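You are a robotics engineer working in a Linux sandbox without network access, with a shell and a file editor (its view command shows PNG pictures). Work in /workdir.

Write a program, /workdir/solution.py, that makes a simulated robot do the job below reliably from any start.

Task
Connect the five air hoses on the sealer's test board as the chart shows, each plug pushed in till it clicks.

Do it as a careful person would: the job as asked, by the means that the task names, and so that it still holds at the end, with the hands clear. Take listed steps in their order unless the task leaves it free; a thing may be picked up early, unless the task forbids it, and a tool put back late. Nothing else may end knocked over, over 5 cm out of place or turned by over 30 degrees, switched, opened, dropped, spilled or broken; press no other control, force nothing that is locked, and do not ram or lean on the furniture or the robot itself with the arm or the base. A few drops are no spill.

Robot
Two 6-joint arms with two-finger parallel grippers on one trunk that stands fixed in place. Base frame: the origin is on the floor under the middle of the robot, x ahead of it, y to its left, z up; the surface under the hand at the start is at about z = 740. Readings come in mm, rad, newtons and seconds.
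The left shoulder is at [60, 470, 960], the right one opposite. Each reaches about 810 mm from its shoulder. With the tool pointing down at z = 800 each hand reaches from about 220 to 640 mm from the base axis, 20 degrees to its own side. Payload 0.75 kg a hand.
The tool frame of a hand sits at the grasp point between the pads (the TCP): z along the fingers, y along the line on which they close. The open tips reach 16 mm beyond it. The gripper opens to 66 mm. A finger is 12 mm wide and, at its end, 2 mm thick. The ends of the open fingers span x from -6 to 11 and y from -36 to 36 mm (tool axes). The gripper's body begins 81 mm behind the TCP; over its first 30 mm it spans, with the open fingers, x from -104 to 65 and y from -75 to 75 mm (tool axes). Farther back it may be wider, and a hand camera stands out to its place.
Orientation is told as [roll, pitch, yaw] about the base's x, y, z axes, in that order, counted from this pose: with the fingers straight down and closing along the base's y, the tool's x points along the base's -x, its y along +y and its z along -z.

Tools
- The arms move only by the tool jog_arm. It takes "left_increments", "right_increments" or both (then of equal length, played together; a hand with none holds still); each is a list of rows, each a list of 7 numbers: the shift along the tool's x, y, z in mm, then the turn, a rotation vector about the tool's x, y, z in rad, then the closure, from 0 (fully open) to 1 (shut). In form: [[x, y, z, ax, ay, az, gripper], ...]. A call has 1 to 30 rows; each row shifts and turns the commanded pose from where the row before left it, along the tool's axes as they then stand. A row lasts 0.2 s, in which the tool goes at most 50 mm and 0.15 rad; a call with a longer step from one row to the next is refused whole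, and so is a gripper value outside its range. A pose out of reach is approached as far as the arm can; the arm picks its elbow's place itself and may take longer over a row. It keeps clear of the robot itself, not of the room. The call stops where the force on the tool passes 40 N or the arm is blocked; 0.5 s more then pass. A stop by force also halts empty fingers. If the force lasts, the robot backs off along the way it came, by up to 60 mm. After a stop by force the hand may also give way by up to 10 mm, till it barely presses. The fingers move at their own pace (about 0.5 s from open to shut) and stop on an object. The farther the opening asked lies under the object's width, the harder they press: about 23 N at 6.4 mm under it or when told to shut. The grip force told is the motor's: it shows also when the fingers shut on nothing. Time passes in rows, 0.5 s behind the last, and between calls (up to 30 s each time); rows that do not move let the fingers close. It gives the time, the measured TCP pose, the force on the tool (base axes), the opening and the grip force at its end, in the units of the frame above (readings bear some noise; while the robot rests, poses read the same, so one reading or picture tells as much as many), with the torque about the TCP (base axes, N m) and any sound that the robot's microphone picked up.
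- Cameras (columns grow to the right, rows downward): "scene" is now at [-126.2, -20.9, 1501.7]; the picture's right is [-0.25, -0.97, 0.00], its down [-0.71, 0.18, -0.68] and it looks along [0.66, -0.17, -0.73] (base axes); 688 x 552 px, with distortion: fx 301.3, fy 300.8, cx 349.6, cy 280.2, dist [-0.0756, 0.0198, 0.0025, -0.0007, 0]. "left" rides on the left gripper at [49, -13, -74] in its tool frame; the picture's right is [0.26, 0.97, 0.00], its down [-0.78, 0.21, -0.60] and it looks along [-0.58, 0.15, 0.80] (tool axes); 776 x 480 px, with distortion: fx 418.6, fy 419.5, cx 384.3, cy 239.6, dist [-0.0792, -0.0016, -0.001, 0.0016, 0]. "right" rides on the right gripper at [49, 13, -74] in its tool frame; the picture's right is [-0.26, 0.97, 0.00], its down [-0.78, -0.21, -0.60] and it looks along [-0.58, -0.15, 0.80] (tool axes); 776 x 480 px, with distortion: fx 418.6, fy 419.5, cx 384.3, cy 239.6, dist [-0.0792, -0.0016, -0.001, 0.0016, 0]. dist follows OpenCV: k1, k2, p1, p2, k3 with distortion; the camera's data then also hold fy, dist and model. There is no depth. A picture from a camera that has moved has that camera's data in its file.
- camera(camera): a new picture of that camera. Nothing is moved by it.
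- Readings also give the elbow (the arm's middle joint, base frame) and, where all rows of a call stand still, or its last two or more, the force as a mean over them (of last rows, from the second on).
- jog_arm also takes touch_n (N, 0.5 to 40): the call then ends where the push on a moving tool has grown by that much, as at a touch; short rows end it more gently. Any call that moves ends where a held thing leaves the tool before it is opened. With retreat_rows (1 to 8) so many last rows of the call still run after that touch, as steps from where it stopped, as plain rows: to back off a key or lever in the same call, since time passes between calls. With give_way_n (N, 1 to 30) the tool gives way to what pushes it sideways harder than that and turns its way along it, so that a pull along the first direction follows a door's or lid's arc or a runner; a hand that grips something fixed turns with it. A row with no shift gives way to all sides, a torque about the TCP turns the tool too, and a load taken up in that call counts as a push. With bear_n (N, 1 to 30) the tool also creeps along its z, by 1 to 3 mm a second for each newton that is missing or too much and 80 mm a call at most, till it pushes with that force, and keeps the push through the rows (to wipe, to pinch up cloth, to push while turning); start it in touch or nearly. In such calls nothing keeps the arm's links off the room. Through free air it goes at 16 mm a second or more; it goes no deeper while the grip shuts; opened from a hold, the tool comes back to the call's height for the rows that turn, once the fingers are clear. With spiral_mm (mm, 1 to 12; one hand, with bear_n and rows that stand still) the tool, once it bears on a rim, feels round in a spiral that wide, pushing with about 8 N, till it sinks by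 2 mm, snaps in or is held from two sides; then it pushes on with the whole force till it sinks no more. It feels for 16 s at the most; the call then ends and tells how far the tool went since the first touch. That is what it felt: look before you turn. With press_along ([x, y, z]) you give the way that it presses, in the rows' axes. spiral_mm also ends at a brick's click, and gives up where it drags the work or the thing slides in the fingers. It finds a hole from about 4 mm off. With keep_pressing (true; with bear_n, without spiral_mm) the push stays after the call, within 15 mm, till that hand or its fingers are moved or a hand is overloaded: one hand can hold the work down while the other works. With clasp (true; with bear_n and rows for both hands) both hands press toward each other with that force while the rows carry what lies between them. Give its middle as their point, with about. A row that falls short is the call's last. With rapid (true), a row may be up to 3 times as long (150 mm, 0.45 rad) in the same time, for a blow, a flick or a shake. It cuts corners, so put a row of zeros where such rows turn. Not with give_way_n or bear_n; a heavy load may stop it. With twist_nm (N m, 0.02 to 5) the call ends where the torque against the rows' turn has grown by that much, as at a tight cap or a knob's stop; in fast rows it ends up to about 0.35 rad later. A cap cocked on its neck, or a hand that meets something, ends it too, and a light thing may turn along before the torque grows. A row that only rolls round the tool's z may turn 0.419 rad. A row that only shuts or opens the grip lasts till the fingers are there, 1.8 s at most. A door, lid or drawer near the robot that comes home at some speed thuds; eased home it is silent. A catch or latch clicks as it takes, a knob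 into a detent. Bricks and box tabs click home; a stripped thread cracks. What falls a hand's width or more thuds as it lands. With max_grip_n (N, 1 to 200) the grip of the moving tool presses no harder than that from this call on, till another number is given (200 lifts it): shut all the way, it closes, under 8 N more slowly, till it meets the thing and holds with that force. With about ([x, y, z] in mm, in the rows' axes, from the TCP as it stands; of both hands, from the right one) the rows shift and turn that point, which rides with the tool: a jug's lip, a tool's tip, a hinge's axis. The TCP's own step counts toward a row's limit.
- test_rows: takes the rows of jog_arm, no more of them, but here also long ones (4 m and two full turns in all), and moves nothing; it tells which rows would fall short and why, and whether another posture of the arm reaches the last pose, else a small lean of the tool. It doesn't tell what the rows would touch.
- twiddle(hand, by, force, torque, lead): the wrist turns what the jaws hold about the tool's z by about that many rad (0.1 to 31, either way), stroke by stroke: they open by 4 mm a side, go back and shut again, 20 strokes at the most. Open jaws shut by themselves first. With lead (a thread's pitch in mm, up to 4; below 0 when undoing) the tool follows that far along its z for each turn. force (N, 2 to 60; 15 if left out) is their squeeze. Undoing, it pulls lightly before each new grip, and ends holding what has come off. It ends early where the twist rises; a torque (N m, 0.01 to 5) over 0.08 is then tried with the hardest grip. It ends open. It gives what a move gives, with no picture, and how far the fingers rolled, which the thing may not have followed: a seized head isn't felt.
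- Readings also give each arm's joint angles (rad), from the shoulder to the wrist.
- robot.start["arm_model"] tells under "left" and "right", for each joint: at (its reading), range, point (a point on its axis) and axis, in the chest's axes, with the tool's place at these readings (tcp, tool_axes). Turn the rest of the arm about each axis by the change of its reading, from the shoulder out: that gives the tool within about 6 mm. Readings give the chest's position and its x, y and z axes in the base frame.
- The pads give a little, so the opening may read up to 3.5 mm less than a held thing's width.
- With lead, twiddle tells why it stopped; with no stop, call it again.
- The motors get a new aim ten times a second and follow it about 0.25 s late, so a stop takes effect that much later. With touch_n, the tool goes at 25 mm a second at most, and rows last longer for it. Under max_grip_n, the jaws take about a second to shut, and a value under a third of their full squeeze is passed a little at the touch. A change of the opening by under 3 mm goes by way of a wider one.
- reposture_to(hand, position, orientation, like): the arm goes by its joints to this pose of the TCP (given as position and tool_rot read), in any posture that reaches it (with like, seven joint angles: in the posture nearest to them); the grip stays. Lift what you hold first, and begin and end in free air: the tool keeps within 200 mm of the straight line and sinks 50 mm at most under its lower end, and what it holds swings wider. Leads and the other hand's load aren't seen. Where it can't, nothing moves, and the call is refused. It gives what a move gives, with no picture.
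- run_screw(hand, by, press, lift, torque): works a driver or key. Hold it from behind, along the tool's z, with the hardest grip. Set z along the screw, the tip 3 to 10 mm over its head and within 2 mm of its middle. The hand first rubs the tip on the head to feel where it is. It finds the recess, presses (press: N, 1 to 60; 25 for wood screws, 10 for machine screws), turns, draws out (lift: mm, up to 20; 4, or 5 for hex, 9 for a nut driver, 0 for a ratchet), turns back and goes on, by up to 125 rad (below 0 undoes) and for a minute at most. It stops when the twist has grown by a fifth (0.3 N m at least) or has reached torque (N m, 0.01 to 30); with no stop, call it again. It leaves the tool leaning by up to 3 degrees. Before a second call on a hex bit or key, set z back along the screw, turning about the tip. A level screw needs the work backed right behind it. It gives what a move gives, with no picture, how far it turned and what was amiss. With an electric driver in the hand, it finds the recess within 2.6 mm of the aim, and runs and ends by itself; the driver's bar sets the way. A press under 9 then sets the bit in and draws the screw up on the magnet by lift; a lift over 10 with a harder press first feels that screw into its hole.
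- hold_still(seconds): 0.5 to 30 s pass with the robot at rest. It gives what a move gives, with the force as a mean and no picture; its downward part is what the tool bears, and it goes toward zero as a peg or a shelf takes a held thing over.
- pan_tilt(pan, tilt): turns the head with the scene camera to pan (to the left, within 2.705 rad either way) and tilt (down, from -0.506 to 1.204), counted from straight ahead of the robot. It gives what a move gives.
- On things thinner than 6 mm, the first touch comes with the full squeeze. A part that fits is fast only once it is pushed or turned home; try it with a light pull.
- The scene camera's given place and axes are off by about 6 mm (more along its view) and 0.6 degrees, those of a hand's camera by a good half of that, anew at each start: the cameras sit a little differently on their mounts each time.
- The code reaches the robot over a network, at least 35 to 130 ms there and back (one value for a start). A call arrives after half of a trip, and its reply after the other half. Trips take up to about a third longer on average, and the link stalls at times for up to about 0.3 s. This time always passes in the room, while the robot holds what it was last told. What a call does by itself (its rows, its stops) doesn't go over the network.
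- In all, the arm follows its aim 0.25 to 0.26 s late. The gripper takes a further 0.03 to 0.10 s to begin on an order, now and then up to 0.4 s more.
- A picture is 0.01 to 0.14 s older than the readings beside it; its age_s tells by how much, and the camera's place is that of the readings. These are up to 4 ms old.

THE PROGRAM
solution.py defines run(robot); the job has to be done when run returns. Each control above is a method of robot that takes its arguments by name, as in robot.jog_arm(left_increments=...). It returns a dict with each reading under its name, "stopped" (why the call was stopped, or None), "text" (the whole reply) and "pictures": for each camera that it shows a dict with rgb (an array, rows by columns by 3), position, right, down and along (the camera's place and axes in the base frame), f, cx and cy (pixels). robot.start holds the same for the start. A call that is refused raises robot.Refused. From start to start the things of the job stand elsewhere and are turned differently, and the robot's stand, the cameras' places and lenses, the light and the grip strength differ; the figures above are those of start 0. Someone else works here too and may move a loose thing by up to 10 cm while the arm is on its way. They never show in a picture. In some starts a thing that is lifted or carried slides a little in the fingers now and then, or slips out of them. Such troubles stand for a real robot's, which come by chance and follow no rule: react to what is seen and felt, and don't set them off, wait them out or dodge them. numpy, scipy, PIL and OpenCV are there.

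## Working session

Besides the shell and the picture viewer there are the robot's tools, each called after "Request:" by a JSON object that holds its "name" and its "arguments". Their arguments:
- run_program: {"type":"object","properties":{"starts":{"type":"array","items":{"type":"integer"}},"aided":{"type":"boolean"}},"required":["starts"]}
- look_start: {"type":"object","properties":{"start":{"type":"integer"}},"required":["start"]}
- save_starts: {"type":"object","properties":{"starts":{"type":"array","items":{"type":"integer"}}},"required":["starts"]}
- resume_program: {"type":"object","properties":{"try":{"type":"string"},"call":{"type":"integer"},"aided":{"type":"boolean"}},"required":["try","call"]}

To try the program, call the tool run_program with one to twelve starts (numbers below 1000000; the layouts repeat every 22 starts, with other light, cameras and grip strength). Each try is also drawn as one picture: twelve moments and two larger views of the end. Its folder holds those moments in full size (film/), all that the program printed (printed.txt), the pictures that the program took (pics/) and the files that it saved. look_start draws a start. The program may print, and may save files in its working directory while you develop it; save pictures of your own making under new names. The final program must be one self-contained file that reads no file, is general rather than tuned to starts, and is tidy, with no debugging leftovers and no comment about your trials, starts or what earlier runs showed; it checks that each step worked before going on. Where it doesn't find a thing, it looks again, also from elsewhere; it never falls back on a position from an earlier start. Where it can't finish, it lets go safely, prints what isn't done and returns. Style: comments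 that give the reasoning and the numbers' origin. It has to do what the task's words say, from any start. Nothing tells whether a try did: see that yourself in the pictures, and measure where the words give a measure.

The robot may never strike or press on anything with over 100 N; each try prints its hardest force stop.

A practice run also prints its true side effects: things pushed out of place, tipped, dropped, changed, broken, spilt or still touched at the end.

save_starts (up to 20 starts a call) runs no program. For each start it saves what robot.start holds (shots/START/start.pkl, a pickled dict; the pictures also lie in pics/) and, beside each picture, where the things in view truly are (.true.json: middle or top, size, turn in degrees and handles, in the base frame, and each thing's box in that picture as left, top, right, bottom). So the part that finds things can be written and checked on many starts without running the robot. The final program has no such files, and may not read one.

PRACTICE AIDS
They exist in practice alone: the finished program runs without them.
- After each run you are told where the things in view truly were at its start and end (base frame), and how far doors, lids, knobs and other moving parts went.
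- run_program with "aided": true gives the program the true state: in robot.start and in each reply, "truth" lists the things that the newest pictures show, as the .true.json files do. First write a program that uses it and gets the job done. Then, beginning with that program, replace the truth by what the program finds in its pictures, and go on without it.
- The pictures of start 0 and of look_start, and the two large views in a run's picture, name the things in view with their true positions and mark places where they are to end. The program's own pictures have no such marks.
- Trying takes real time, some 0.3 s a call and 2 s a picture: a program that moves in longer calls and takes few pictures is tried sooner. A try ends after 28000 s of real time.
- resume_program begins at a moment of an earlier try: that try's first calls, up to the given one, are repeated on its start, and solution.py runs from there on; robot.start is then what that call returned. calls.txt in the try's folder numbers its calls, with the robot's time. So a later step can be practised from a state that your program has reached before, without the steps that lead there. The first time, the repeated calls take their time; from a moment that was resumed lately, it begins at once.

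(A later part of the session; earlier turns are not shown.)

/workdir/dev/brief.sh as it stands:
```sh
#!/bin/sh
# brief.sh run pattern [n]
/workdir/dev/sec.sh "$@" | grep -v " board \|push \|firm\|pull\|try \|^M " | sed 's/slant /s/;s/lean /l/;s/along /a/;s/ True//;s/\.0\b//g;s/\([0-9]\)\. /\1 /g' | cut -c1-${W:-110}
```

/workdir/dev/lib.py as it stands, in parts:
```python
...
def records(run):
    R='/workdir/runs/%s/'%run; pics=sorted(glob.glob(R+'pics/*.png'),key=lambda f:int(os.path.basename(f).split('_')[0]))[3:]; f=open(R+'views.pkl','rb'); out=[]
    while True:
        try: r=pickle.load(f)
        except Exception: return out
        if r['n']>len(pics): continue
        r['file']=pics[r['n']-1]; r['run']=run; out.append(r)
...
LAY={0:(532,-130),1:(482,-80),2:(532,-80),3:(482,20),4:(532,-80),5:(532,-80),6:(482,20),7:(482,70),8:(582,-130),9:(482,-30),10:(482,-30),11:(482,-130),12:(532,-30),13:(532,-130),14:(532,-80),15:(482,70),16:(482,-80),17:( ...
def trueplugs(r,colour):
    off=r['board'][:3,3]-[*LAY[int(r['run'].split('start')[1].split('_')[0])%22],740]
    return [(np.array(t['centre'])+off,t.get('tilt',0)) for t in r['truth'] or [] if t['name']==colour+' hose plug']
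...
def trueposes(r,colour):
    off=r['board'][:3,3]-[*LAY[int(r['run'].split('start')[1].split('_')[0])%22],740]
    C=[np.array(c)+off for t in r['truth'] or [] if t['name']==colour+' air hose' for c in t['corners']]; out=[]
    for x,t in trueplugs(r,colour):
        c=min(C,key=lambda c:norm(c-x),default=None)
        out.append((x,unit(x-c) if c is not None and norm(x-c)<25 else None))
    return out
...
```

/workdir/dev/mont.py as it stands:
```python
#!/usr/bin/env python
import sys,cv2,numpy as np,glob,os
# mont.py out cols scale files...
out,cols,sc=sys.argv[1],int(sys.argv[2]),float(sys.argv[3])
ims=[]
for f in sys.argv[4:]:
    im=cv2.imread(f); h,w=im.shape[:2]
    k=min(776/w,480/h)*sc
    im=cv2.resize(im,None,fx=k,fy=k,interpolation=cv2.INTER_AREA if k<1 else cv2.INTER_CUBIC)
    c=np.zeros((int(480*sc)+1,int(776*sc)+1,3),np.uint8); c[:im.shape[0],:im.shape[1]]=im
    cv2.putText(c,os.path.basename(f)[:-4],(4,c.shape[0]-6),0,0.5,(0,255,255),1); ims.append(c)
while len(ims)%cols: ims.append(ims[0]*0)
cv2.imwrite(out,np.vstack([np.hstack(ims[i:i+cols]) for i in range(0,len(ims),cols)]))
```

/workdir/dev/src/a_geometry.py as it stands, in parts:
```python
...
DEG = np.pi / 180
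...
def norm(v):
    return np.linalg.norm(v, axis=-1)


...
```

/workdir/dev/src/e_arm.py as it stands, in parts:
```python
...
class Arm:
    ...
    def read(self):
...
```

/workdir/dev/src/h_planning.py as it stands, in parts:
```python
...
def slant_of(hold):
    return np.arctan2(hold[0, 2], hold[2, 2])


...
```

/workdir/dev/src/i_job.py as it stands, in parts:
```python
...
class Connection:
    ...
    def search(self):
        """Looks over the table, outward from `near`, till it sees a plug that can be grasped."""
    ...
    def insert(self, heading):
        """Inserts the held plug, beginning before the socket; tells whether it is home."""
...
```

Request:
{"name": "run_program", "arguments": {"starts": [44,45,46,47,48,49,50,51,52,53,54,55], "aided": true}}

```text
start 44: the program ran to its end; ended at 740 s after 520 calls; force stops 0; side effects: none; picture: runs/016_start44/film.png
truly, at the start (base frame, mm): black air hose middle [381.0, -165.0, 744.0]; black hose plug middle [376.0, -17.0, 747.0], turned 117.0 degrees; black hose plug middle [386.0, -313.0, 747.0], turned 102.0 degrees; blue air hose middle [338.0, 79.0, 743.0]; blue hose plug middle [357.0, 256.0, 747.0], turned 94.0 degrees; blue hose plug middle [319.0, -98.0, 747.0], turned 117.0 degrees; red air hose middle [295.0, -382.0, 743.0]; red hose plug middle [283.0, -204.0, 747.0], turned 112.0 degrees; red hose plug middle [307.0, -560.0, 747.0], turned 114.0 degrees; yellow air hose middle [288.0, 145.0, 743.0]; yellow hose plug middle [316.0, 321.0, 747.0], turned 105.0 degrees; yellow hose plug middle [260.0, -31.0, 747.0], turned 92.0 degrees; green air hose middle [354.0, -409.0, 743.0]; green hose plug middle [339.0, -232.0, 747.0], turned 109.0 degrees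; green hose plug middle [368.0, -587.0, 747.0], turned 112.0 degrees
truly, at the end (base frame, mm): black air hose middle [551.0, -138.0, 814.0]; black hose plug middle [495.0, -130.0, 797.0], turned 3.0 degrees; black hose plug middle [595.0, -160.0, 803.0], turned -48.0 degrees; blue air hose middle [563.0, -9.0, 880.0]; blue hose plug middle [570.0, 50.0, 803.0], turned 34.0 degrees; blue hose plug middle [495.0, -50.0, 797.0], turned 166.0 degrees; red air hose middle [520.0, -13.0, 834.0]; red hose plug middle [495.0, -90.0, 797.0], turned 0.0 degrees; red hose plug middle [570.0, 100.0, 803.0], turned -145.0 degrees; yellow air hose middle [557.0, -263.0, 872.0]; yellow hose plug middle [570.0, -360.0, 804.0], turned 3.0 degrees; yellow hose plug middle [495.0, -170.0, 797.0], turned 178.0 degrees; green air hose middle [567.0, -251.0, 877.0]; green hose plug middle [495.0, -210.0, 798.0], turned -3.0 degrees; green hose plug middle [570.0, -310.0, 803.0], turned -148.0 degrees
IN P; re OUT; re OUT; re OUT; re OUT; re OUT; lay OUT; re OUT; IN OUT; IN A; IN UP; IN D; IN OPEN; IN B; lay DOWN; re DOWN; IN DOWN; IN C; IN SHUT; All five hoses are connected.
sim 740 real 1181 cpu 85 pics 118

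start 45: the program ran to its end; ended at 712 s after 456 calls; force stops 0; side effects: none; picture: runs/016_start45/film.png
truly, at the start (base frame, mm): black air hose middle [340.0, -129.0, 744.0]; black hose plug middle [333.0, 19.0, 747.0], turned 118.0 degrees; black hose plug middle [347.0, -277.0, 747.0], turned 103.0 degrees; blue air hose middle [308.0, 158.0, 743.0]; blue hose plug middle [323.0, 336.0, 747.0], turned 95.0 degrees; blue hose plug middle [292.0, -19.0, 747.0], turned 118.0 degrees; red air hose middle [306.0, -397.0, 743.0]; red hose plug middle [303.0, -219.0, 747.0], turned 109.0 degrees; red hose plug middle [310.0, -575.0, 747.0], turned 111.0 degrees; yellow air hose middle [253.0, 160.0, 743.0]; yellow hose plug middle [275.0, 337.0, 747.0], turned 107.0 degrees; yellow hose plug middle [230.0, -16.0, 747.0], turned 94.0 degrees; green air hose middle [235.0, -295.0, 743.0]; green hose plug middle [257.0, -119.0, 747.0], turned 97.0 degrees; green hose plug middle [213.0, -472.0, 747.0], turned 100.0 degrees
truly, at the end (base frame, mm): black air hose middle [508.0, -83.0, 874.0]; black hose plug middle [445.0, -80.0, 797.0], turned 2.0 degrees; black hose plug middle [545.0, -110.0, 803.0], turned -65.0 degrees; blue air hose middle [515.0, 43.0, 879.0]; blue hose plug middle [520.0, 100.0, 803.0], turned 34.0 degrees; blue hose plug middle [445.0, 0.0, 798.0], turned 177.0 degrees; red air hose middle [472.0, 35.0, 844.0]; red hose plug middle [520.0, 150.0, 803.0], turned 35.0 degrees; red hose plug middle [445.0, -40.0, 797.0], turned -177.0 degrees; yellow air hose middle [501.0, -213.0, 876.0]; yellow hose plug middle [520.0, -310.0, 803.0], turned 1.0 degrees; yellow hose plug middle [444.0, -120.0, 798.0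], turned 160.0 degrees; green air hose middle [511.0, -203.0, 883.0]; green hose plug middle [445.0, -160.0, 798.0], turned 17.0 degrees; green hose plug middle [520.0, -260.0, 803.0], turned -172.0 degrees
IN P; IN OUT; IN A; IN UP; re D; IN D; IN OPEN; IN B; lay DOWN; IN DOWN; IN C; IN SHUT; All five hoses are connected.
sim 712 real 1120 cpu 86 pics 117

start 46: the program ran to its end; ended at 805 s after 525 calls; force stops 0; side effects: none; picture: runs/016_start46/film.png
truly, at the start (base frame, mm): black air hose middle [381.0, -53.0, 744.0]; black hose plug middle [389.0, 95.0, 747.0], turned 112.0 degrees; black hose plug middle [372.0, -201.0, 747.0], turned 97.0 degrees; blue air hose middle [328.0, 120.0, 743.0]; blue hose plug middle [338.0, 297.0, 747.0], turned 97.0 degrees; blue hose plug middle [318.0, -58.0, 747.0], turned 120.0 degrees; red air hose middle [289.0, -312.0, 743.0]; red hose plug middle [298.0, -134.0, 747.0], turned 105.0 degrees; red hose plug middle [281.0, -490.0, 747.0], turned 107.0 degrees; yellow air hose middle [385.0, 165.0, 743.0]; yellow hose plug middle [412.0, 341.0, 747.0], turned 105.0 degrees; yellow hose plug middle [359.0, -11.0, 747.0], turned 93.0 degrees; green air hose middle [347.0, -285.0, 743.0]; green hose plug middle [350.0, -107.0, 747.0], turned 103.0 degrees; green hose plug middle [344.0, -463.0, 747.0], turned 106.0 degrees
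truly, at the end (base frame, mm): black air hose middle [567.0, -67.0, 837.0]; black hose plug middle [595.0, -110.0, 804.0], turned 145.0 degrees; black hose plug middle [495.0, -79.0, 797.0], turned -179.0 degrees; blue air hose middle [563.0, 47.0, 880.0]; blue hose plug middle [570.0, 100.0, 804.0], turned 27.0 degrees; blue hose plug middle [495.0, 0.0, 797.0], turned -174.0 degrees; red air hose middle [520.0, 35.0, 839.0]; red hose plug middle [570.0, 150.0, 804.0], turned 68.0 degrees; red hose plug middle [495.0, -40.0, 798.0], turned -177.0 degrees; yellow air hose middle [556.0, -211.0, 871.0]; yellow hose plug middle [570.0, -310.0, 803.0], turned 0.0 degrees; yellow hose plug middle [494.0, -120.0, 797.0], turned -179.0 degrees; green air hose middle [567.0, -200.0, 878.0]; green hose plug middle [495.0, -160.0, 797.0], turned 2.0 degrees; green hose plug middle [570.0, -260.0, 803.0], turned -158.0 degrees
IN P; re OUT; re OUT; re OUT; re OUT; re OUT; lay OUT; IN OUT; IN A; IN UP; IN D; IN OPEN; IN B; lay DOWN; IN DOWN; re C; IN C; IN SHUT; All five hoses are connected.
sim 805 real 1272 cpu 89 pics 122

start 47: the program ran to its end; ended at 782 s after 495 calls; force stops 0; side effects: none; picture: runs/016_start47/film.png
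truly, at the start (base frame, mm): black air hose middle [340.0, 88.0, 744.0]; black hose plug middle [356.0, 235.0, 747.0], turned 109.0 degrees; black hose plug middle [324.0, -59.0, 747.0], turned 94.0 degrees; blue air hose middle [284.0, 217.0, 743.0]; blue hose plug middle [293.0, 395.0, 747.0], turned 97.0 degrees; blue hose plug middle [276.0, 39.0, 747.0], turned 120.0 degrees; red air hose middle [304.0, -298.0, 743.0]; red hose plug middle [233.0, -135.0, 747.0], turned 164.0 degrees; red hose plug middle [365.0, -465.0, 747.0], turned 142.0 degrees; yellow air hose middle [230.0, 213.0, 743.0]; yellow hose plug middle [228.0, 391.0, 747.0], turned 114.0 degrees; yellow hose plug middle [231.0, 35.0, 747.0], turned 102.0 degrees; green air hose middle [257.0, -215.0, 743.0]; green hose plug middle [249.0, -37.0, 747.0], turned 109.0 degrees; green hose plug middle [265.0, -393.0, 747.0], turned 109.0 degrees
truly, at the end (base frame, mm): black air hose middle [518.0, 33.0, 852.0]; black hose plug middle [545.0, -10.0, 803.0], turned 112.0 degrees; black hose plug middle [445.0, 20.0, 797.0], turned -180.0 degrees; blue air hose middle [515.0, 141.0, 880.0]; blue hose plug middle [520.0, 200.0, 803.0], turned -6.0 degrees; blue hose plug middle [445.0, 100.0, 797.0], turned -179.0 degrees; red air hose middle [473.0, 137.0, 836.0]; red hose plug middle [519.0, 250.0, 803.0], turned 61.0 degrees; red hose plug middle [445.0, 60.0, 797.0], turned -168.0 degrees; yellow air hose middle [505.0, -109.0, 872.0]; yellow hose plug middle [520.0, -210.0, 803.0], turned 36.0 degrees; yellow hose plug middle [445.0, -20.0, 797.0], turned 162.0 degrees; green air hose middle [516.0, -103.0, 878.0]; green hose plug middle [445.0, -60.0, 798.0], turned 13.0 degrees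; green hose plug middle [520.0, -160.0, 803.0], turned 178.0 degrees
IN P; re OUT; re OUT; re OUT; re OUT; re OUT; lay OUT; IN OUT; IN A; IN UP; IN D; IN OPEN; IN B; IN DOWN; re C; IN C; IN SHUT; All five hoses are connected.
sim 782 real 1195 cpu 87 pics 116

start 48: the program ran to its end; ended at 815 s after 527 calls; force stops 0; side effects: none; picture: runs/016_start48/film.png
truly, at the start (base frame, mm): black air hose middle [391.0, -67.0, 744.0]; black hose plug middle [408.0, 80.0, 747.0], turned 108.0 degrees; black hose plug middle [373.0, -213.0, 747.0], turned 93.0 degrees; blue air hose middle [379.0, 178.0, 743.0]; blue hose plug middle [379.0, 356.0, 747.0], turned 100.0 degrees; blue hose plug middle [379.0, 0.0, 747.0], turned 123.0 degrees; red air hose middle [268.0, -297.0, 743.0]; red hose plug middle [257.0, -120.0, 747.0], turned 111.0 degrees; red hose plug middle [278.0, -475.0, 747.0], turned 113.0 degrees; yellow air hose middle [315.0, 117.0, 743.0]; yellow hose plug middle [294.0, 294.0, 747.0], turned 121.0 degrees; yellow hose plug middle [336.0, -59.0, 747.0], turned 108.0 degrees; green air hose middle [324.0, -204.0, 743.0]; green hose plug middle [301.0, -28.0, 747.0], turned 112.0 degrees; green hose plug middle [348.0, -381.0, 747.0], turned 114.0 degrees
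truly, at the end (base frame, mm): black air hose middle [562.0, -82.0, 819.0]; black hose plug middle [495.0, -80.0, 797.0], turned -2.0 degrees; black hose plug middle [595.0, -110.0, 803.0], turned -67.0 degrees; blue air hose middle [566.0, 43.0, 879.0]; blue hose plug middle [570.0, 100.0, 803.0], turned 27.0 degrees; blue hose plug middle [495.0, 0.0, 797.0], turned 180.0 degrees; red air hose middle [523.0, 34.0, 843.0]; red hose plug middle [495.0, -40.0, 797.0], turned 1.0 degrees; red hose plug middle [570.0, 150.0, 803.0], turned -152.0 degrees; yellow air hose middle [555.0, -209.0, 874.0]; yellow hose plug middle [570.0, -310.0, 803.0], turned 19.0 degrees; yellow hose plug middle [495.0, -120.0, 798.0], turned 179.0 degrees; green air hose middle [562.0, -202.0, 880.0]; green hose plug middle [495.0, -160.0, 797.0], turned 0.0 degrees; green hose plug middle [570.0, -260.0, 803.0], turned -164.0 degrees
IN P; re OUT; re OUT; re OUT; re OUT; re OUT; lay OUT; re OUT; IN OUT; IN A; IN UP; IN D; re OPEN; IN OPEN; M B; IN B; lay DOWN; IN DOWN; IN C; IN SHUT; All five hoses are connected.
sim 814 real 1233 cpu 98 pics 127

start 49: the program ran to its end; ended at 834 s after 546 calls; force stops 0; side effects: none; picture: runs/016_start49/film.png
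truly, at the start (base frame, mm): black air hose middle [380.0, -47.0, 745.0]; black hose plug middle [352.0, 98.0, 752.0], turned 18.0 degrees; black hose plug middle [398.0, -194.0, 747.0], turned 140.0 degrees; blue air hose middle [402.0, 200.0, 743.0]; blue hose plug middle [442.0, 372.0, 747.0], turned -11.0 degrees; blue hose plug middle [314.0, 53.0, 748.0], turned 125.0 degrees; red air hose middle [372.0, -225.0, 743.0]; red hose plug middle [346.0, -49.0, 747.0], turned 116.0 degrees; red hose plug middle [399.0, -401.0, 747.0], turned 118.0 degrees; yellow air hose middle [287.0, 87.0, 743.0]; yellow hose plug middle [304.0, 264.0, 747.0], turned 109.0 degrees; yellow hose plug middle [270.0, -90.0, 747.0], turned 96.0 degrees; green air hose middle [347.0, -303.0, 743.0]; green hose plug middle [311.0, -129.0, 747.0], turned 116.0 degrees; green hose plug middle [383.0, -477.0, 747.0], turned 118.0 degrees
truly, at the end (base frame, mm): black air hose middle [562.0, -73.0, 868.0]; black hose plug middle [595.0, -110.0, 803.0], turned 167.0 degrees; black hose plug middle [495.0, -80.0, 798.0], turned 179.0 degrees; blue air hose middle [567.0, 13.0, 841.0]; blue hose plug middle [570.0, 100.0, 803.0], turned -162.0 degrees; blue hose plug middle [495.0, 0.0, 798.0], turned 145.0 degrees; red air hose middle [522.0, 38.0, 834.0]; red hose plug middle [495.0, -40.0, 797.0], turned -2.0 degrees; red hose plug middle [570.0, 150.0, 803.0], turned -135.0 degrees; yellow air hose middle [558.0, -209.0, 871.0]; yellow hose plug middle [571.0, -310.0, 803.0], turned 19.0 degrees; yellow hose plug middle [495.0, -120.0, 797.0], turned 177.0 degrees; green air hose middle [565.0, -198.0, 877.0]; green hose plug middle [495.0, -160.0, 797.0], turned -3.0 degrees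; green hose plug middle [570.0, -260.0, 803.0], turned 179.0 degrees
IN P; re OUT; re OUT; re OUT; re OUT; re OUT; lay OUT; re OUT; IN OUT; M A; lay A; M A; lay A; IN A; IN UP; IN D; IN OPEN; IN B; lay DOWN; IN DOWN; IN C; IN SHUT; All five hoses are connected.
sim 834 real 1274 cpu 90 pics 130

start 50: the program ran to its end; ended at 1370 s after 942 calls; force stops 0; side effects: none; picture: runs/016_start50/film.png
truly, at the start (base frame, mm): black air hose middle [337.0, 51.0, 744.0]; black hose plug middle [335.0, 199.0, 747.0], turned 116.0 degrees; black hose plug middle [339.0, -97.0, 747.0], turned 101.0 degrees; blue air hose middle [302.0, 266.0, 743.0]; blue hose plug middle [300.0, 444.0, 747.0], turned 100.0 degrees; blue hose plug middle [304.0, 88.0, 747.0], turned 124.0 degrees; red air hose middle [225.0, -235.0, 743.0]; red hose plug middle [218.0, -57.0, 747.0], turned 110.0 degrees; red hose plug middle [232.0, -413.0, 747.0], turned 112.0 degrees; yellow air hose middle [240.0, 268.0, 743.0]; yellow hose plug middle [233.0, 445.0, 747.0], turned 116.0 degrees; yellow hose plug middle [246.0, 90.0, 747.0], turned 104.0 degrees; green air hose middle [307.0, -222.0, 743.0]; green hose plug middle [266.0, -49.0, 747.0], turned 117.0 degrees; green hose plug middle [348.0, -396.0, 747.0], turned 120.0 degrees; air line chart middle [725.0, 74.0, 873.0], turned -91.0 degrees
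truly, at the end (base frame, mm): black air hose middle [408.0, 10.0, 795.0]; black hose plug middle [325.0, 88.0, 747.0], turned 46.0 degrees; black hose plug middle [445.0, 20.0, 797.0], turned 177.0 degrees; blue air hose middle [518.0, 139.0, 876.0]; blue hose plug middle [520.0, 200.0, 803.0], turned 13.0 degrees; blue hose plug middle [445.0, 100.0, 797.0], turned 178.0 degrees; red air hose middle [509.0, 149.0, 871.0]; red hose plug middle [445.0, 60.0, 797.0], turned 9.0 degrees; red hose plug middle [520.0, 250.0, 803.0], turned 163.0 degrees; yellow air hose middle [504.0, -106.0, 872.0]; yellow hose plug middle [520.0, -210.0, 804.0], turned 10.0 degrees; yellow hose plug middle [445.0, -19.0, 799.0], turned 179.0 degrees; green air hose middle [515.0, -102.0, 880.0]; green hose plug middle [445.0, -60.0, 798.0], turned 3.0 degrees; green hose plug middle [520.0, -160.0, 803.0], turned -180.0 degrees
IN P; re OUT; re OUT; re OUT; re OUT; re OUT; lay OUT; re OUT; re OUT; re OUT; re OUT; re OUT; lay OUT; re OUT; re OUT; re OUT; re OUT; re OUT; lay OUT; re OUT; re OUT; re OUT; re OUT; re OUT; lay OUT; re OUT; re OUT; re OUT; re OUT; re OUT; lay OUT; re OUT; re OUT; re OUT; re OUT; re OUT; lay OUT; black hose: too many attempts
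IN A; IN UP; IN D; IN OPEN; re B; IN B; IN DOWN; re C; IN C; IN SHUT; lay OUT; lay OUT; lay OUT; M OUT; lay OUT; lay OUT; lay OUT; M OUT; black hose: too many attempts
Not done: black hose to regulator OUT
sim 1369 real 2233 cpu 186 pics 201

start 51: the program ran to its end; ended at 800 s after 536 calls; force stops 0; side effects: none; picture: runs/016_start51/film.png
truly, at the start (base frame, mm): black air hose middle [340.0, 21.0, 744.0]; black hose plug middle [334.0, 169.0, 747.0], turned 118.0 degrees; black hose plug middle [346.0, -127.0, 747.0], turned 102.0 degrees; blue air hose middle [310.0, 284.0, 743.0]; blue hose plug middle [330.0, 461.0, 747.0], turned 93.0 degrees; blue hose plug middle [290.0, 107.0, 747.0], turned 116.0 degrees; red air hose middle [259.0, -231.0, 743.0]; red hose plug middle [235.0, -54.0, 747.0], turned 116.0 degrees; red hose plug middle [282.0, -407.0, 747.0], turned 117.0 degrees; yellow air hose middle [241.0, 228.0, 743.0]; yellow hose plug middle [244.0, 406.0, 747.0], turned 113.0 degrees; yellow hose plug middle [237.0, 50.0, 747.0], turned 100.0 degrees; green air hose middle [284.0, -142.0, 743.0]; green hose plug middle [315.0, 33.0, 747.0], turned 81.0 degrees; green hose plug middle [251.0, -317.0, 747.0], turned -168.0 degrees; air line chart middle [740.0, 67.0, 873.0], turned -95.0 degrees
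truly, at the end (base frame, mm): black air hose middle [511.0, 83.0, 825.0]; black hose plug middle [545.0, 41.0, 803.0], turned 156.0 degrees; black hose plug middle [445.0, 70.0, 797.0], turned -171.0 degrees; blue air hose middle [516.0, 193.0, 879.0]; blue hose plug middle [520.0, 250.0, 803.0], turned -37.0 degrees; blue hose plug middle [445.0, 150.0, 797.0], turned -179.0 degrees; red air hose middle [506.0, 201.0, 873.0]; red hose plug middle [445.0, 110.0, 797.0], turned 16.0 degrees; red hose plug middle [520.0, 300.0, 803.0], turned 163.0 degrees; yellow air hose middle [505.0, -60.0, 875.0]; yellow hose plug middle [520.0, -160.0, 804.0], turned 18.0 degrees; yellow hose plug middle [445.0, 30.0, 797.0], turned 162.0 degrees; green air hose middle [512.0, -63.0, 880.0]; green hose plug middle [445.0, -10.0, 797.0], turned 1.0 degrees; green hose plug middle [520.0, -110.0, 804.0], turned 151.0 degrees
IN P; re OUT; re OUT; re OUT; re OUT; re OUT; lay OUT; IN OUT; IN A; IN UP; IN D; IN OPEN; re B; IN B; IN DOWN; re C; IN C; IN SHUT; All five hoses are connected.
sim 799 real 1308 cpu 88 pics 120

start 52: the program ran to its end; ended at 762 s after 506 calls; force stops 0; side effects: none; picture: runs/016_start52/film.png
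truly, at the start (base frame, mm): black air hose middle [483.0, -72.0, 749.0]; black hose plug middle [562.0, 51.0, 755.0], turned 142.0 degrees; black hose plug middle [431.0, -210.0, 747.0], turned -17.0 degrees; blue air hose middle [414.0, 70.0, 743.0]; blue hose plug middle [429.0, 247.0, 747.0], turned 102.0 degrees; blue hose plug middle [401.0, -107.0, 747.0], turned 119.0 degrees; red air hose middle [315.0, -352.0, 743.0]; red hose plug middle [314.0, -174.0, 747.0], turned 108.0 degrees; red hose plug middle [317.0, -530.0, 747.0], turned 110.0 degrees; yellow air hose middle [352.0, 146.0, 743.0]; yellow hose plug middle [358.0, 324.0, 747.0], turned 112.0 degrees; yellow hose plug middle [347.0, -32.0, 747.0], turned 100.0 degrees; green air hose middle [405.0, -355.0, 743.0]; green hose plug middle [367.0, -181.0, 747.0], turned 117.0 degrees; green hose plug middle [444.0, -529.0, 747.0], turned 119.0 degrees
truly, at the end (base frame, mm): black air hose middle [617.0, -118.0, 829.0]; black hose plug middle [645.0, -160.0, 803.0], turned 102.0 degrees; black hose plug middle [545.0, -130.0, 797.0], turned -128.0 degrees; blue air hose middle [613.0, -10.0, 880.0]; blue hose plug middle [620.0, 50.0, 803.0], turned 23.0 degrees; blue hose plug middle [545.0, -50.0, 797.0], turned 168.0 degrees; red air hose middle [569.0, -11.0, 832.0]; red hose plug middle [545.0, -90.0, 797.0], turned 0.0 degrees; red hose plug middle [620.0, 100.0, 803.0], turned -148.0 degrees; yellow air hose middle [603.0, -257.0, 876.0]; yellow hose plug middle [620.0, -360.0, 804.0], turned 37.0 degrees; yellow hose plug middle [545.0, -170.0, 798.0], turned -170.0 degrees; green air hose middle [614.0, -247.0, 879.0]; green hose plug middle [545.0, -210.0, 797.0], turned -3.0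 degrees; green hose plug middle [620.0, -310.0, 803.0], turned -179.0 degrees
IN P; re OUT; re OUT; re OUT; re OUT; re OUT; lay OUT; IN OUT; IN A; IN UP; IN D; re OPEN; IN OPEN; IN B; lay DOWN; re DOWN; IN DOWN; IN C; IN SHUT; All five hoses are connected.
sim 761 real 1175 cpu 82 pics 116

start 53: the program ran to its end; ended at 757 s after 507 calls; force stops 0; side effects: none; picture: runs/016_start53/film.png
truly, at the start (base frame, mm): black air hose middle [320.0, -9.0, 744.0]; black hose plug middle [327.0, 139.0, 747.0], turned -3.0 degrees; black hose plug middle [301.0, -155.0, 747.0], turned 171.0 degrees; blue air hose middle [327.0, 200.0, 743.0]; blue hose plug middle [357.0, 375.0, 747.0], turned 89.0 degrees; blue hose plug middle [298.0, 24.0, 747.0], turned 115.0 degrees; red air hose middle [229.0, -237.0, 743.0]; red hose plug middle [235.0, -59.0, 747.0], turned 94.0 degrees; red hose plug middle [221.0, -415.0, 747.0], turned 108.0 degrees; yellow air hose middle [257.0, 262.0, 743.0]; yellow hose plug middle [286.0, 438.0, 747.0], turned 104.0 degrees; yellow hose plug middle [228.0, 86.0, 747.0], turned 92.0 degrees; green air hose middle [325.0, -221.0, 750.0]; green hose plug middle [257.0, -57.0, 748.0], turned -145.0 degrees; green hose plug middle [367.0, -393.0, 747.0], turned 7.0 degrees
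truly, at the end (base frame, mm): black air hose middle [518.0, -18.0, 837.0]; black hose plug middle [445.0, -30.0, 797.0], turned 39.0 degrees; black hose plug middle [545.0, -60.0, 803.0], turned -107.0 degrees; blue air hose middle [516.0, 92.0, 879.0]; blue hose plug middle [520.0, 150.0, 804.0], turned 39.0 degrees; blue hose plug middle [445.0, 50.0, 798.0], turned 177.0 degrees; red air hose middle [507.0, 99.0, 873.0]; red hose plug middle [445.0, 10.0, 797.0], turned 13.0 degrees; red hose plug middle [520.0, 200.0, 804.0], turned 163.0 degrees; yellow air hose middle [473.0, -146.0, 843.0]; yellow hose plug middle [445.0, -70.0, 797.0], turned -13.0 degrees; yellow hose plug middle [520.0, -260.0, 804.0], turned 161.0 degrees; green air hose middle [519.0, -142.0, 872.0]; green hose plug middle [520.0, -210.0, 803.0], turned 43.0 degrees; green hose plug middle [445.0, -110.0, 797.0], turned -149.0 degrees
IN P; re OUT; re OUT; re OUT; re OUT; re OUT; lay OUT; re OUT; IN OUT; IN A; IN UP; IN D; IN OPEN; re B; IN B; IN DOWN; IN C; IN SHUT; All five hoses are connected.
sim 756 real 1230 cpu 104 pics 122

start 54: the program ran to its end; ended at 1155 s after 781 calls; force stops 0; side effects: none; picture: runs/016_start54/film.png
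truly, at the start (base frame, mm): black air hose middle [344.0, -85.0, 744.0]; black hose plug middle [348.0, 63.0, 747.0], turned 113.0 degrees; black hose plug middle [339.0, -233.0, 747.0], turned 98.0 degrees; blue air hose middle [299.0, 263.0, 745.0]; blue hose plug middle [292.0, 441.0, 747.0], turned 3.0 degrees; blue hose plug middle [295.0, 85.0, 747.0], turned 178.0 degrees; red air hose middle [233.0, -279.0, 743.0]; red hose plug middle [219.0, -102.0, 747.0], turned 113.0 degrees; red hose plug middle [249.0, -456.0, 747.0], turned 115.0 degrees; yellow air hose middle [290.0, 244.0, 743.0]; yellow hose plug middle [339.0, 415.0, 747.0], turned 117.0 degrees; yellow hose plug middle [239.0, 74.0, 747.0], turned 99.0 degrees; green air hose middle [305.0, -227.0, 743.0]; green hose plug middle [284.0, -50.0, 747.0], turned 111.0 degrees; green hose plug middle [326.0, -403.0, 747.0], turned 114.0 degrees
truly, at the end (base frame, mm): black air hose middle [516.0, -30.0, 866.0]; black hose plug middle [445.0, -30.0, 797.0], turned -1.0 degrees; black hose plug middle [545.0, -59.0, 803.0], turned -85.0 degrees; blue air hose middle [516.0, 95.0, 878.0]; blue hose plug middle [520.0, 150.0, 803.0], turned 30.0 degrees; blue hose plug middle [445.0, 50.0, 797.0], turned 141.0 degrees; red air hose middle [507.0, 98.0, 871.0]; red hose plug middle [445.0, 10.0, 797.0], turned 18.0 degrees; red hose plug middle [520.0, 201.0, 803.0], turned 146.0 degrees; yellow air hose middle [505.0, -161.0, 874.0]; yellow hose plug middle [520.0, -260.0, 803.0], turned 21.0 degrees; yellow hose plug middle [445.0, -70.0, 797.0], turned 165.0 degrees; green air hose middle [515.0, -151.0, 879.0]; green hose plug middle [445.0, -110.0, 797.0], turned 0.0 degrees; green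 hose plug middle [520.0, -210.0, 803.0], turned -176.0 degrees
IN P; re OUT; re OUT; re OUT; re OUT; re OUT; lay OUT; re OUT; re OUT; re OUT; re OUT; re OUT; lay OUT; re OUT; re OUT; re OUT; re OUT; re OUT; lay OUT; re OUT; re OUT; re OUT; re OUT; re OUT; lay OUT; re OUT; re OUT; re OUT; re OUT; re OUT; lay OUT; IN OUT; IN A; IN UP; IN D; IN OPEN; re B; IN B; IN DOWN; re C; IN C; IN SHUT; All five hoses are connected.
sim 1155 real 1762 cpu 145 pics 167

start 55: the program ran to its end; ended at 795 s after 547 calls; force stops 0; side effects: none; picture: runs/016_start55/film.png
truly, at the start (base frame, mm): black air hose middle [335.0, -231.0, 744.0]; black hose plug middle [351.0, -84.0, 747.0], turned 109.0 degrees; black hose plug middle [318.0, -378.0, 747.0], turned 67.0 degrees; blue air hose middle [312.0, 111.0, 743.0]; blue hose plug middle [326.0, 288.0, 747.0], turned 95.0 degrees; blue hose plug middle [296.0, -67.0, 747.0], turned 118.0 degrees; red air hose middle [308.0, -421.0, 743.0]; red hose plug middle [256.0, -251.0, 747.0], turned 125.0 degrees; red hose plug middle [361.0, -591.0, 747.0], turned 127.0 degrees; yellow air hose middle [239.0, 36.0, 743.0]; yellow hose plug middle [268.0, 211.0, 747.0], turned 104.0 degrees; green air hose middle [368.0, -435.0, 744.0]; green hose plug middle [307.0, -268.0, 747.0], turned -75.0 degrees; green hose plug middle [433.0, -601.0, 747.0], turned 125.0 degrees; air line chart middle [729.0, -227.0, 873.0], turned -91.0 degrees
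truly, at the end (base frame, mm): black air hose middle [509.0, -134.0, 874.0]; black hose plug middle [445.0, -130.0, 797.0], turned 2.0 degrees; black hose plug middle [545.0, -159.0, 804.0], turned -55.0 degrees; blue air hose middle [512.0, -7.0, 883.0]; blue hose plug middle [520.0, 50.0, 803.0], turned 29.0 degrees; blue hose plug middle [445.0, -50.0, 798.0], turned 180.0 degrees; red air hose middle [471.0, -14.0, 838.0]; red hose plug middle [445.0, -90.0, 797.0], turned 3.0 degrees; red hose plug middle [520.0, 100.0, 803.0], turned -176.0 degrees; yellow air hose middle [507.0, -260.0, 872.0]; yellow hose plug middle [520.0, -360.0, 803.0], turned 17.0 degrees; yellow hose plug middle [445.0, -170.0, 797.0], turned 161.0 degrees; green air hose middle [517.0, -250.0, 877.0]; green hose plug middle [445.0, -210.0, 798.0], turned 125.0 degrees; green hose plug middle [520.0, -310.0, 804.0], turned 125.0 degrees
IN P; re OUT; re OUT; re OUT; re OUT; re OUT; lay OUT; IN OUT; IN A; IN UP; IN D; IN OPEN; IN B; lay DOWN; IN DOWN; IN C; IN SHUT; All five hoses are connected.
sim 794 real 1250 cpu 94 pics 125
```

```bash
cd /workdir; W=150 dev/brief.sh runs/016_start46 "== black regulator" | head -70; cat dev/sec.sh
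```

```text
#!/bin/sh
# sec.sh run pattern [n]: the n-th section of a log
awk -v p="$2" -v n="${3:-1}" '/^==/{on=($0~p)&&(++k==n)} on' /workdir/runs/$1/log.txt | grep -v "travel\|take_aim\|    over\|  shut \|  down " | sed 's/[][(),]//g;s/  */ /g' | cut -c1-170awk: fatal: cannot open file `/workdir/runs/runs/016_start46/log.txt' for reading: No such file or directory
```

```bash
cd /workdir; dev/sec.sh 016_start46 "black regulator" | grep -v "push \| board " | cut -c1-130| head -60
```

```text
== black regulator OUT 131.0
 d027 search 362. -281. 
 d028 search 324. -243. 
 d029 search 400. -169. 471. -141. 785. -1. 0. 0. 0.73
 pick right black 470.7 -140.9 785.4 -1. 0. 0. slant 90.0 lean 0.0 along 0 24.0 cost 4.44
 d030 plug 0.61 True 470.7 -140.9 784.8 -57.3 1.8 -0.6
 d031 close 0.62 True 470.3 -140.9 785.3 -57.3 2. -0.5
 d032 held 0.58 True w 12.6 2.9 0.2 9.7 89.18
 firm 12.6 6.34 0.7
re regulator OUT 385.4 -248.8 747. 4.7 -57.1 -0. 
 set -0.3 0.6 2.4 -0.8 -0.3 1.3
 light 13.4 4.4 -0.9 0.1 3.5
 tipped 0.2 -1.1 2.2 13.6 -2.8 -5.2 3.6 3. 0. 11.1
 pressed -1.1 -2. 0.2 13.7 -2.6 -2.9 6.3
 d033 held 0.71 True w 12.6 3.1 -0.1 8.7 65.97
 firm 12.6 8.47 1.61
re regulator OUT 385.4 -248.8 749.2 4.4 -57.1 -0. 
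 set -0.6 -0.9 0.5 -3.5 -3.3 2.6
 light 13.4 3.7 -4.2 -3.3 2.1
 tipped -0.2 -0.5 1.7 13.4 -4.0 -5.0 1.9 2.2 0. 10.6
 pressed -0.2 -0.6 0.1 13.4 -1.6 -3.0 9.1
 d034 held 0.71 True w 12.6 3.1 -0.1 8.7 65.78
 firm 12.6 8.5 1.62
re regulator OUT 385.4 -248.8 749.2 4.4 -57.1 0. 
 set -0.4 -0.4 0.7 -3.4 -3.9 1.9
 light 13.4 4.1 -1.7 -1.9 1.5
 tipped 0.3 -0.7 1.4 13.4 -3.9 -4.5 2.3 2.2 0. 10.6
 pressed -0.9 -0.2 0.2 13.4 -1.9 -5.1 8.6
 d035 held 0.71 True w 12.6 3.1 -0.1 8.7 65.86
 firm 12.6 8.48 1.59
re regulator OUT 385.4 -248.8 749.2 4.4 -57.1 0. 
 set 0. 0.1 1.9 -3.5 -2.6 2.6
 light 13.4 3.7 -4.1 -2.4 2.6
 tipped -0.3 -0.5 1.6 13.4 -4.5 -5.2 2.4 2.3 0. 10.6
 pressed -1. -0.1 0.1 13.4 -3.3 -2.1 13.5
 d036 held 0.72 True w 12.6 3.1 -0.1 8.7 65.9
 firm 12.6 8.49 1.58
re regulator OUT 385.4 -248.8 749.2 4.4 -57.1 0. 
 set -0.1 0. 1.3 -3.4 -2.7 2.6
 light 13.4 3.6 -4.2 -3.9 1.4
 tipped -0.4 -1. 1. 13.4 -3.3 -5.0 2.1 2.3 0. 10.6
 pressed -0.5 -1. 0.2 13.4 -2.1 -2.9 12.9
 d037 held 0.72 True w 12.6 3.1 -0. 8.7 65.97
lay regulator OUT 385.4 -248.8 749.2 -33.3 -46.6 0. 
 set -0.6 -0.9 1.2 -3.3 -3.6 2.9
 d038 search 399. -244. 381. -249. 746. -0.6 -0.8 -0. 0.61
 pick right black 380.5 -249.2 745.8 -0.6 -0.8 -0. slant 65.0 lean 0.0 along 0 24.0 cost 4.42
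 d039 plug 0.66 True 380.7 -248.4 749.3 -33.5 -46.2 -4.9
 d040 close 0.65 True 380.8 -248.7 749.5 -33.1 -46.4 -5.9
 d041 held 0.74 True w 12.5 4. 0.1 10.9 65.01
 firm 12.5 6.92 -0.11
 carry regulator OUT 60.0 2.81
 d042 held 0.82 True w 12.5 3.9 0. 11. 65.64
 firm 12.5 6.8 -0.07
 firm 12.5 6.8 -0.07
 d043 held 0.83 True w 12.5 3.8 0.1 11.1 65.52
 try -0.8 0
 pull -0.29
IN regulator OUT d044
```

```bash
cd /workdir; cat > dev/trail.py <<'EOF'
import sys,glob,re
sys.path.insert(0,'/workdir/dev')
from lib import *
for d in sorted(glob.glob('/workdir/runs/%s_start*'%sys.argv[1])):
    t=open(d+'/log.txt').read(); b=LAY[int(d.split('start')[1])%22]; out=[]; seen=set()
    for s in t.split('\n== ')[1:]:
        h=s.split('\n')[0].split()
        if h[1]=='valve' or h[0] in seen: continue
        seen.add(h[0])
        m=re.search(r' pick (\w+) \w+ \[(.*?)\] \[(.*?)\] slant (\S+)',s)
        if m:
            p=np.array(m[2].split(),float); a=np.array(m[3].split(),float)
            out.append('%s %4d %4d %2d h%4d s%3d'%(h[0][:3],p[0]-b[0],p[1]-b[1],p[2]-740,np.degrees(np.arctan2(a[1],a[0])),float(m[4])))
    print(d[-2:],' | '.join(out))
EOF
python dev/trail.py 016; python dev/trail.py 015; ls runs/016_start46 | sed -n 18,34p | tr '\n' ' '
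```

```text
44 bla  -61  -64 47 h 168 s 90 | blu  -45  356 10 h  90 s 57 | gre -183 -274  6 h-150 s 57 | red -129 -203  8 h-126 s 90 | yel -176 -237  7 h-150 s 57
45 bla  -77  -66 45 h 163 s 57 | blu  -57  364 10 h  90 s 57 | gre -187 -265  8 h-147 s 57 | red -180 -154  7 h-147 s 90 | yel -146 -246  8 h-138 s 57
46 bla  -61  -60 45 h 180 s 90 | blu -122  334 10 h 116 s 57 | gre -139 -305  5 h-135 s 57 | red -170 -173  6 h-135 s 90 | yel -174 -252  6 h-150 s 57
47 bla  -67  -54 44 h 168 s 90 | blu  -88  357 14 h 119 s 57 | gre -169 -286  6 h-143 s 57 | red -177 -153  8 h-143 s 65 | yel -167 -228  8 h-150 s 57
48 bla  -61  -71 44 h 174 s 90 | blu  -48  344 11 h  96 s 57 | gre  -11 -342 14 h -90 s 90 | red -178 -183  8 h-143 s 90 | yel -137 -242  8 h-150 s 57
49 bla  -49  -43 43 h 174 s 90 | blu -169  245  7 h 168 s 57 | gre    8 -324 14 h -84 s 73 | red -185 -139  7 h-156 s 65 | yel -155 -226  8 h-150 s 57
50 bla  -49  -63 43 h 168 s 90 | blu  -36  348 10 h  90 s 57 | gre -105 -327  7 h-126 s 65 | red -160  237  7 h 150 s 57 | yel -153 -247  8 h-147 s 57
51 bla  -63  -34 45 h 174 s 90 | blu -196  251  8 h 156 s 57 | gre -199 -301  7 h-135 s 57 | red -171  245  8 h 150 s 57 | yel -159 -238  7 h-150 s 57
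52 bla  -55  -49 45 h-174 s 90 | blu  -47  359 10 h  90 s 57 | gre   -8 -326 14 h -90 s 90 | red -109 -210  8 h-113 s 90 | yel  -69 -226 15 h-131 s 65
53 bla  -68  -61 45 h 174 s 90 | blu  -49  354 10 h  83 s 57 | gre -168 -275  7 h-143 s 57 | red -172  240  6 h 150 s 57 | yel -178  169  7 h 135 s 65
54 bla  -58  -65 46 h 168 s 90 | blu -136  309  7 h 126 s 57 | gre  -71 -354 13 h-119 s 65 | red -166  230  9 h 150 s 57 | yel -172 -244  8 h-150 s 57
55 bla  -61  -51 45 h 168 s 90 | blu  -20  356 18 h  90 s 57 | gre -177 -252  9 h-143 s 57 | red -113 -205  8 h-113 s108 | yel -160 -234  9 h-147 s 57
11 bla -103 -168 10 h-143 s 57 | blu -150  299  7 h 138 s 57 | gre -174 -268  9 h-143 s 57
13 bla  -79 -163 14 h  32 s 57 | blu  -47  354 10 h  90 s 57 | gre -264 -125  7 h 180 s 57
19 bla -103 -173  8 h-143 s 57 | blu -155  296  7 h 143 s 57 | gre -134 -278  7 h-135 s 57
t3 bla -112 -162  9 h-139 s 57 | blu -149  315  7 h 135 s 57 | gre  -19 -340 10 h -96 s 57
t8 bla -106 -168 11 h-143 s 57 | blu -149  294  6 h 143 s 73 | gre   -4 -326 14 h -84 s 90
t9 bla -115 -156 11 h-150 s 57 | blu -169  267  8 h 143 s 57 | gre -147 -288  7 h-135 s 57
d017_board.jpg d018_search_black.jpg d019_plug_black.jpg d020_close_black.jpg d021_held_black.jpg d022_held_black.jpg d023_top.jpg d024_board.jpg d024_held_black.jpg d025_board.jpg d025_held_black.jpg d026_in.jpg d027_search_black.jpg d028_search_black.jpg d029_search_black.jpg d030_plug_black.jpg d031_close_black.jpg 
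```

```bash
cd /workdir/runs/016_start46; python /workdir/dev/mont.py /workdir/tmp/a.png 2 0.8 d023_top.jpg d024_held_black.jpg d026_in.jpg d029_search_black.jpg; cd /workdir; cat > /tmp/t.py <<'EOF'
import sys,glob
sys.path.insert(0,'/workdir/dev')
from lib import *
for run in ['016_start46','016_start50','015_start3','015_start19']:
    rs=records(run); b=LAY[int(run.split('start')[1])%22]
    for i,r in enumerate(rs):
        if r['name']=='top':
            c=rs[i-1]['name'].split()[1]
            for k in (i,i+1,i+3):
                print(run,c,rs[k]['name'],[np.round(np.array(p)[:3]-[*b,740]) for p in [q[:3,3] for q in trueposes(rs[k],c)]] if rs[k]['truth'] else None)
            if c!='black': break
EOF
python /tmp/t.py; sed -n 43,58p dev/lib.py
```

```text
def trueplugs(r,colour):
    off=r['board'][:3,3]-[*LAY[int(r['run'].split('start')[1].split('_')[0])%22],740]
    return [(np.array(t['centre'])+off,t.get('tilt',0)) for t in r['truth'] or [] if t['name']==colour+' hose plug']
def crop(v,x,txt,f=None,size=130,gain=1.0):
    d=norm(x-v.frame[:3,3]); h=int(42*420/d)
    im=np.pad(draw(v,f,mask=False),((h,h),(h,h),(0,0))); u,w=np.clip(v.project(x).astype(int),0,[775,479]); c=cv2.resize(im[w:w+2*h,u:u+2*h],(size,size),interpolation=cv2.INTER_CUBIC)
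    c=(255*(c/255.)**gain).astype(np.uint8); cv2.putText(c,txt,(1,11),0,.38,(0,255,255),1); return c
def trueposes(r,colour):
    off=r['board'][:3,3]-[*LAY[int(r['run'].split('start')[1].split('_')[0])%22],740]
    C=[np.array(c)+off for t in r['truth'] or [] if t['name']==colour+' air hose' for c in t['corners']]; out=[]
    for x,t in trueplugs(r,colour):
        c=min(C,key=lambda c:norm(c-x),default=None)
        out.append((x,unit(x-c) if c is not None and norm(x-c)<25 else None))
    return out
MK=[]
def MARK(x): MK[:]=sorted(x,key=lambda m:-m[1])Traceback (most recent call last):
  File "/tmp/t.py", line 10, in <module>
    print(run,c,rs[k]['name'],[np.round(np.array(p)[:3]-[*b,740]) for p in [q[:3,3] for q in trueposes(rs[k],c)]] if rs[k]['truth'] else None)
                                                                            ~^^^^^^
TypeError: tuple indices must be integers or slices, not tuple
```

View /workdir/tmp/a.png

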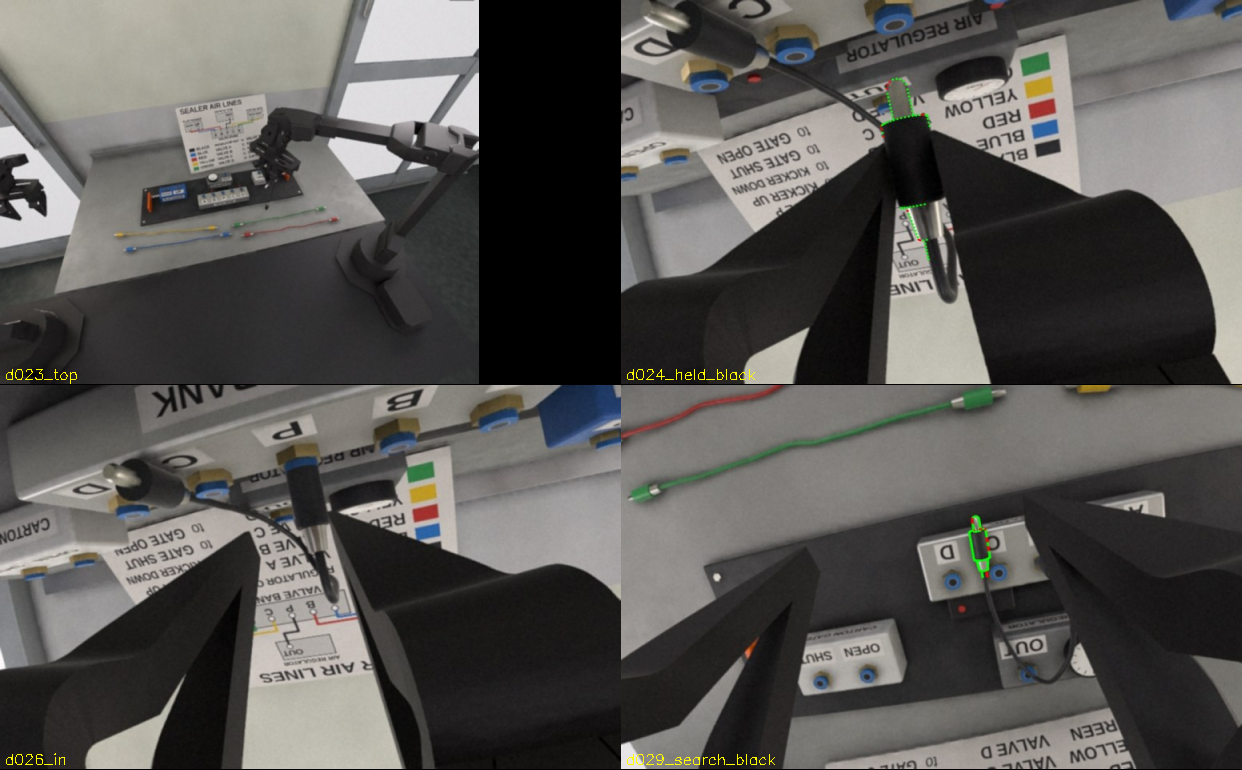

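```bash
cd /workdir; cat > /tmp/t.py <<'EOF'
import sys,glob
sys.path.insert(0,'/workdir/dev')
from lib import *
for run in ['016_start44','016_start45','016_start46','016_start48','016_start49','016_start51','016_start52']:
    rs=records(run); b=LAY[int(run.split('start')[1])%22]
    for i,r in enumerate(rs):
        if r['name']=='top':
            c=rs[i-1]['name'].split()[1]
            if c in('red','black'): continue
            o=[]
            for k in (i-1,i,i+1,i+3):
                tp=[q[0] for q in trueplugs(rs[k],c)]; tp=[q for q in tp if norm(q-rs[k]['tool'][:3,3])>60]
                o.append(np.round(tp[0]-[*b,740]).astype(int) if tp else None)
            print(run[-2:],c[:3],'from',np.round(rs[i-2]['tool'][:2,3]-b).astype(int),'tcp',np.round(r['tool'][:3,3]-[*b,740]).astype(int),int(slant_of(r['hold'])/DEG),*o)
EOF
python /tmp/t.py
```

```text
44 blu from [-216   50] tcp [-248  260  325] 57 [-201  293   29] [-202  296   28] [-39 353  12] [-41 353  12]
44 gre from [-192 -112] tcp [-252 -256  331] 56 [-246 -282   35] [-243 -286   35] [-189 -277    7] [-185 -274    7]
44 yel from [-272   97] tcp [-251 -218  332] 72 [-194 -203   30] [-195 -210   29] [-191 -245   13] [-177 -239    7]
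45 blu from [-201   84] tcp [-257  269  329] 56 [-211  380   41] [-215  412   50] [-49 362  13] [-52 363  12]
45 gre from [-194  -42] tcp [-259 -249  328] 70 [-194 -271   24] [-197 -275   23] [-190 -264   10] [-190 -264   10]
45 yel from [-246   66] tcp [-258 -211  333] 73 [-232 -273   23] [-232 -273   23] [-147 -249    7] [-148 -247    7]
46 blu from [-213   28] tcp [-246  249  328] 58 [-219  372   43] [-219  366   41] [-126  333   10] [-126  333   10]
46 gre from [-178  -46] tcp [-249 -268  332] 55 [-207 -371   41] [-213 -392   46] [-150 -325   13] [-138 -308    7]
46 yel from [-227  -35] tcp [-246 -227  336] 74 [-238 -329   35] [-234 -324   33] [-174 -257    8] [-172 -255    7]
48 blu from [-158   88] tcp [-250  248  327] 57 [-236  385   45] [-237  380   43] [-49 342  12] [-50 342  12]
48 gre from [-234   30] tcp [-254 -267  329] 56 [-203 -405   47] [-209 -422   54] [  -9 -343   15] [  -9 -342   15]
48 yel from [-200   15] tcp [-252 -226  332] 64 [-187 -302   31] [-189 -299   30] [-135 -246    7] [-136 -245    7]
49 blu from [-197  144] tcp [-242  270  327] 57 [-216  311   25] [-214  316   24] [-197  346    7] [-197  346    7]
49 blu from [-192  348] tcp [-243  273  327] 56 [-211  276   31] [-179  274   33] [-197  147    7] [-197  147    7]
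49 blu from [-174  322] tcp [-244  271  328] 57 [-215  292   27] [-204  243   36] [-169  250    7] [-167  248    7]
49 gre from [-205  -53] tcp [-238 -247  329] 57 [-200 -341   36] [-196 -367   43] [   3 -324   16] [   3 -324   15]
49 yel from [-251    8] tcp [-240 -206  334] 57 [-207 -276   37] [-207 -274   36] [-164 -228    7] [-163 -227    7]
51 blu from [-188   46] tcp [-248  261  331] 66 [-216  275   26] [-215  282   24] [-197  253    7] [-196  252    7]
51 gre from [-164  -42] tcp [-249 -256  329] 68 [-219 -323   23] [-219 -323   23] [-202 -302   10] [-201 -301    9]
51 yel from [-181 -190] tcp [-245 -218  330] 66 [-161 -249   31] [-166 -252   30] [-160 -241    7] [-161 -239    7]
52 blu from [-192   45] tcp [-249  262  325] 58 [-198  301   28] [-199  304   28] [-41 356  13] [-42 356  13]
52 gre from [-212  -59] tcp [-251 -251  331] 57 [-223 -366   40] [-224 -366   41] [  -8 -325   15] [  -8 -326   15]
52 yel from [-244  103] tcp [-251 -211  334] 70 [-278 -286   30] [-258 -313   32] [ -69 -228   15] [ -70 -227   15]
```

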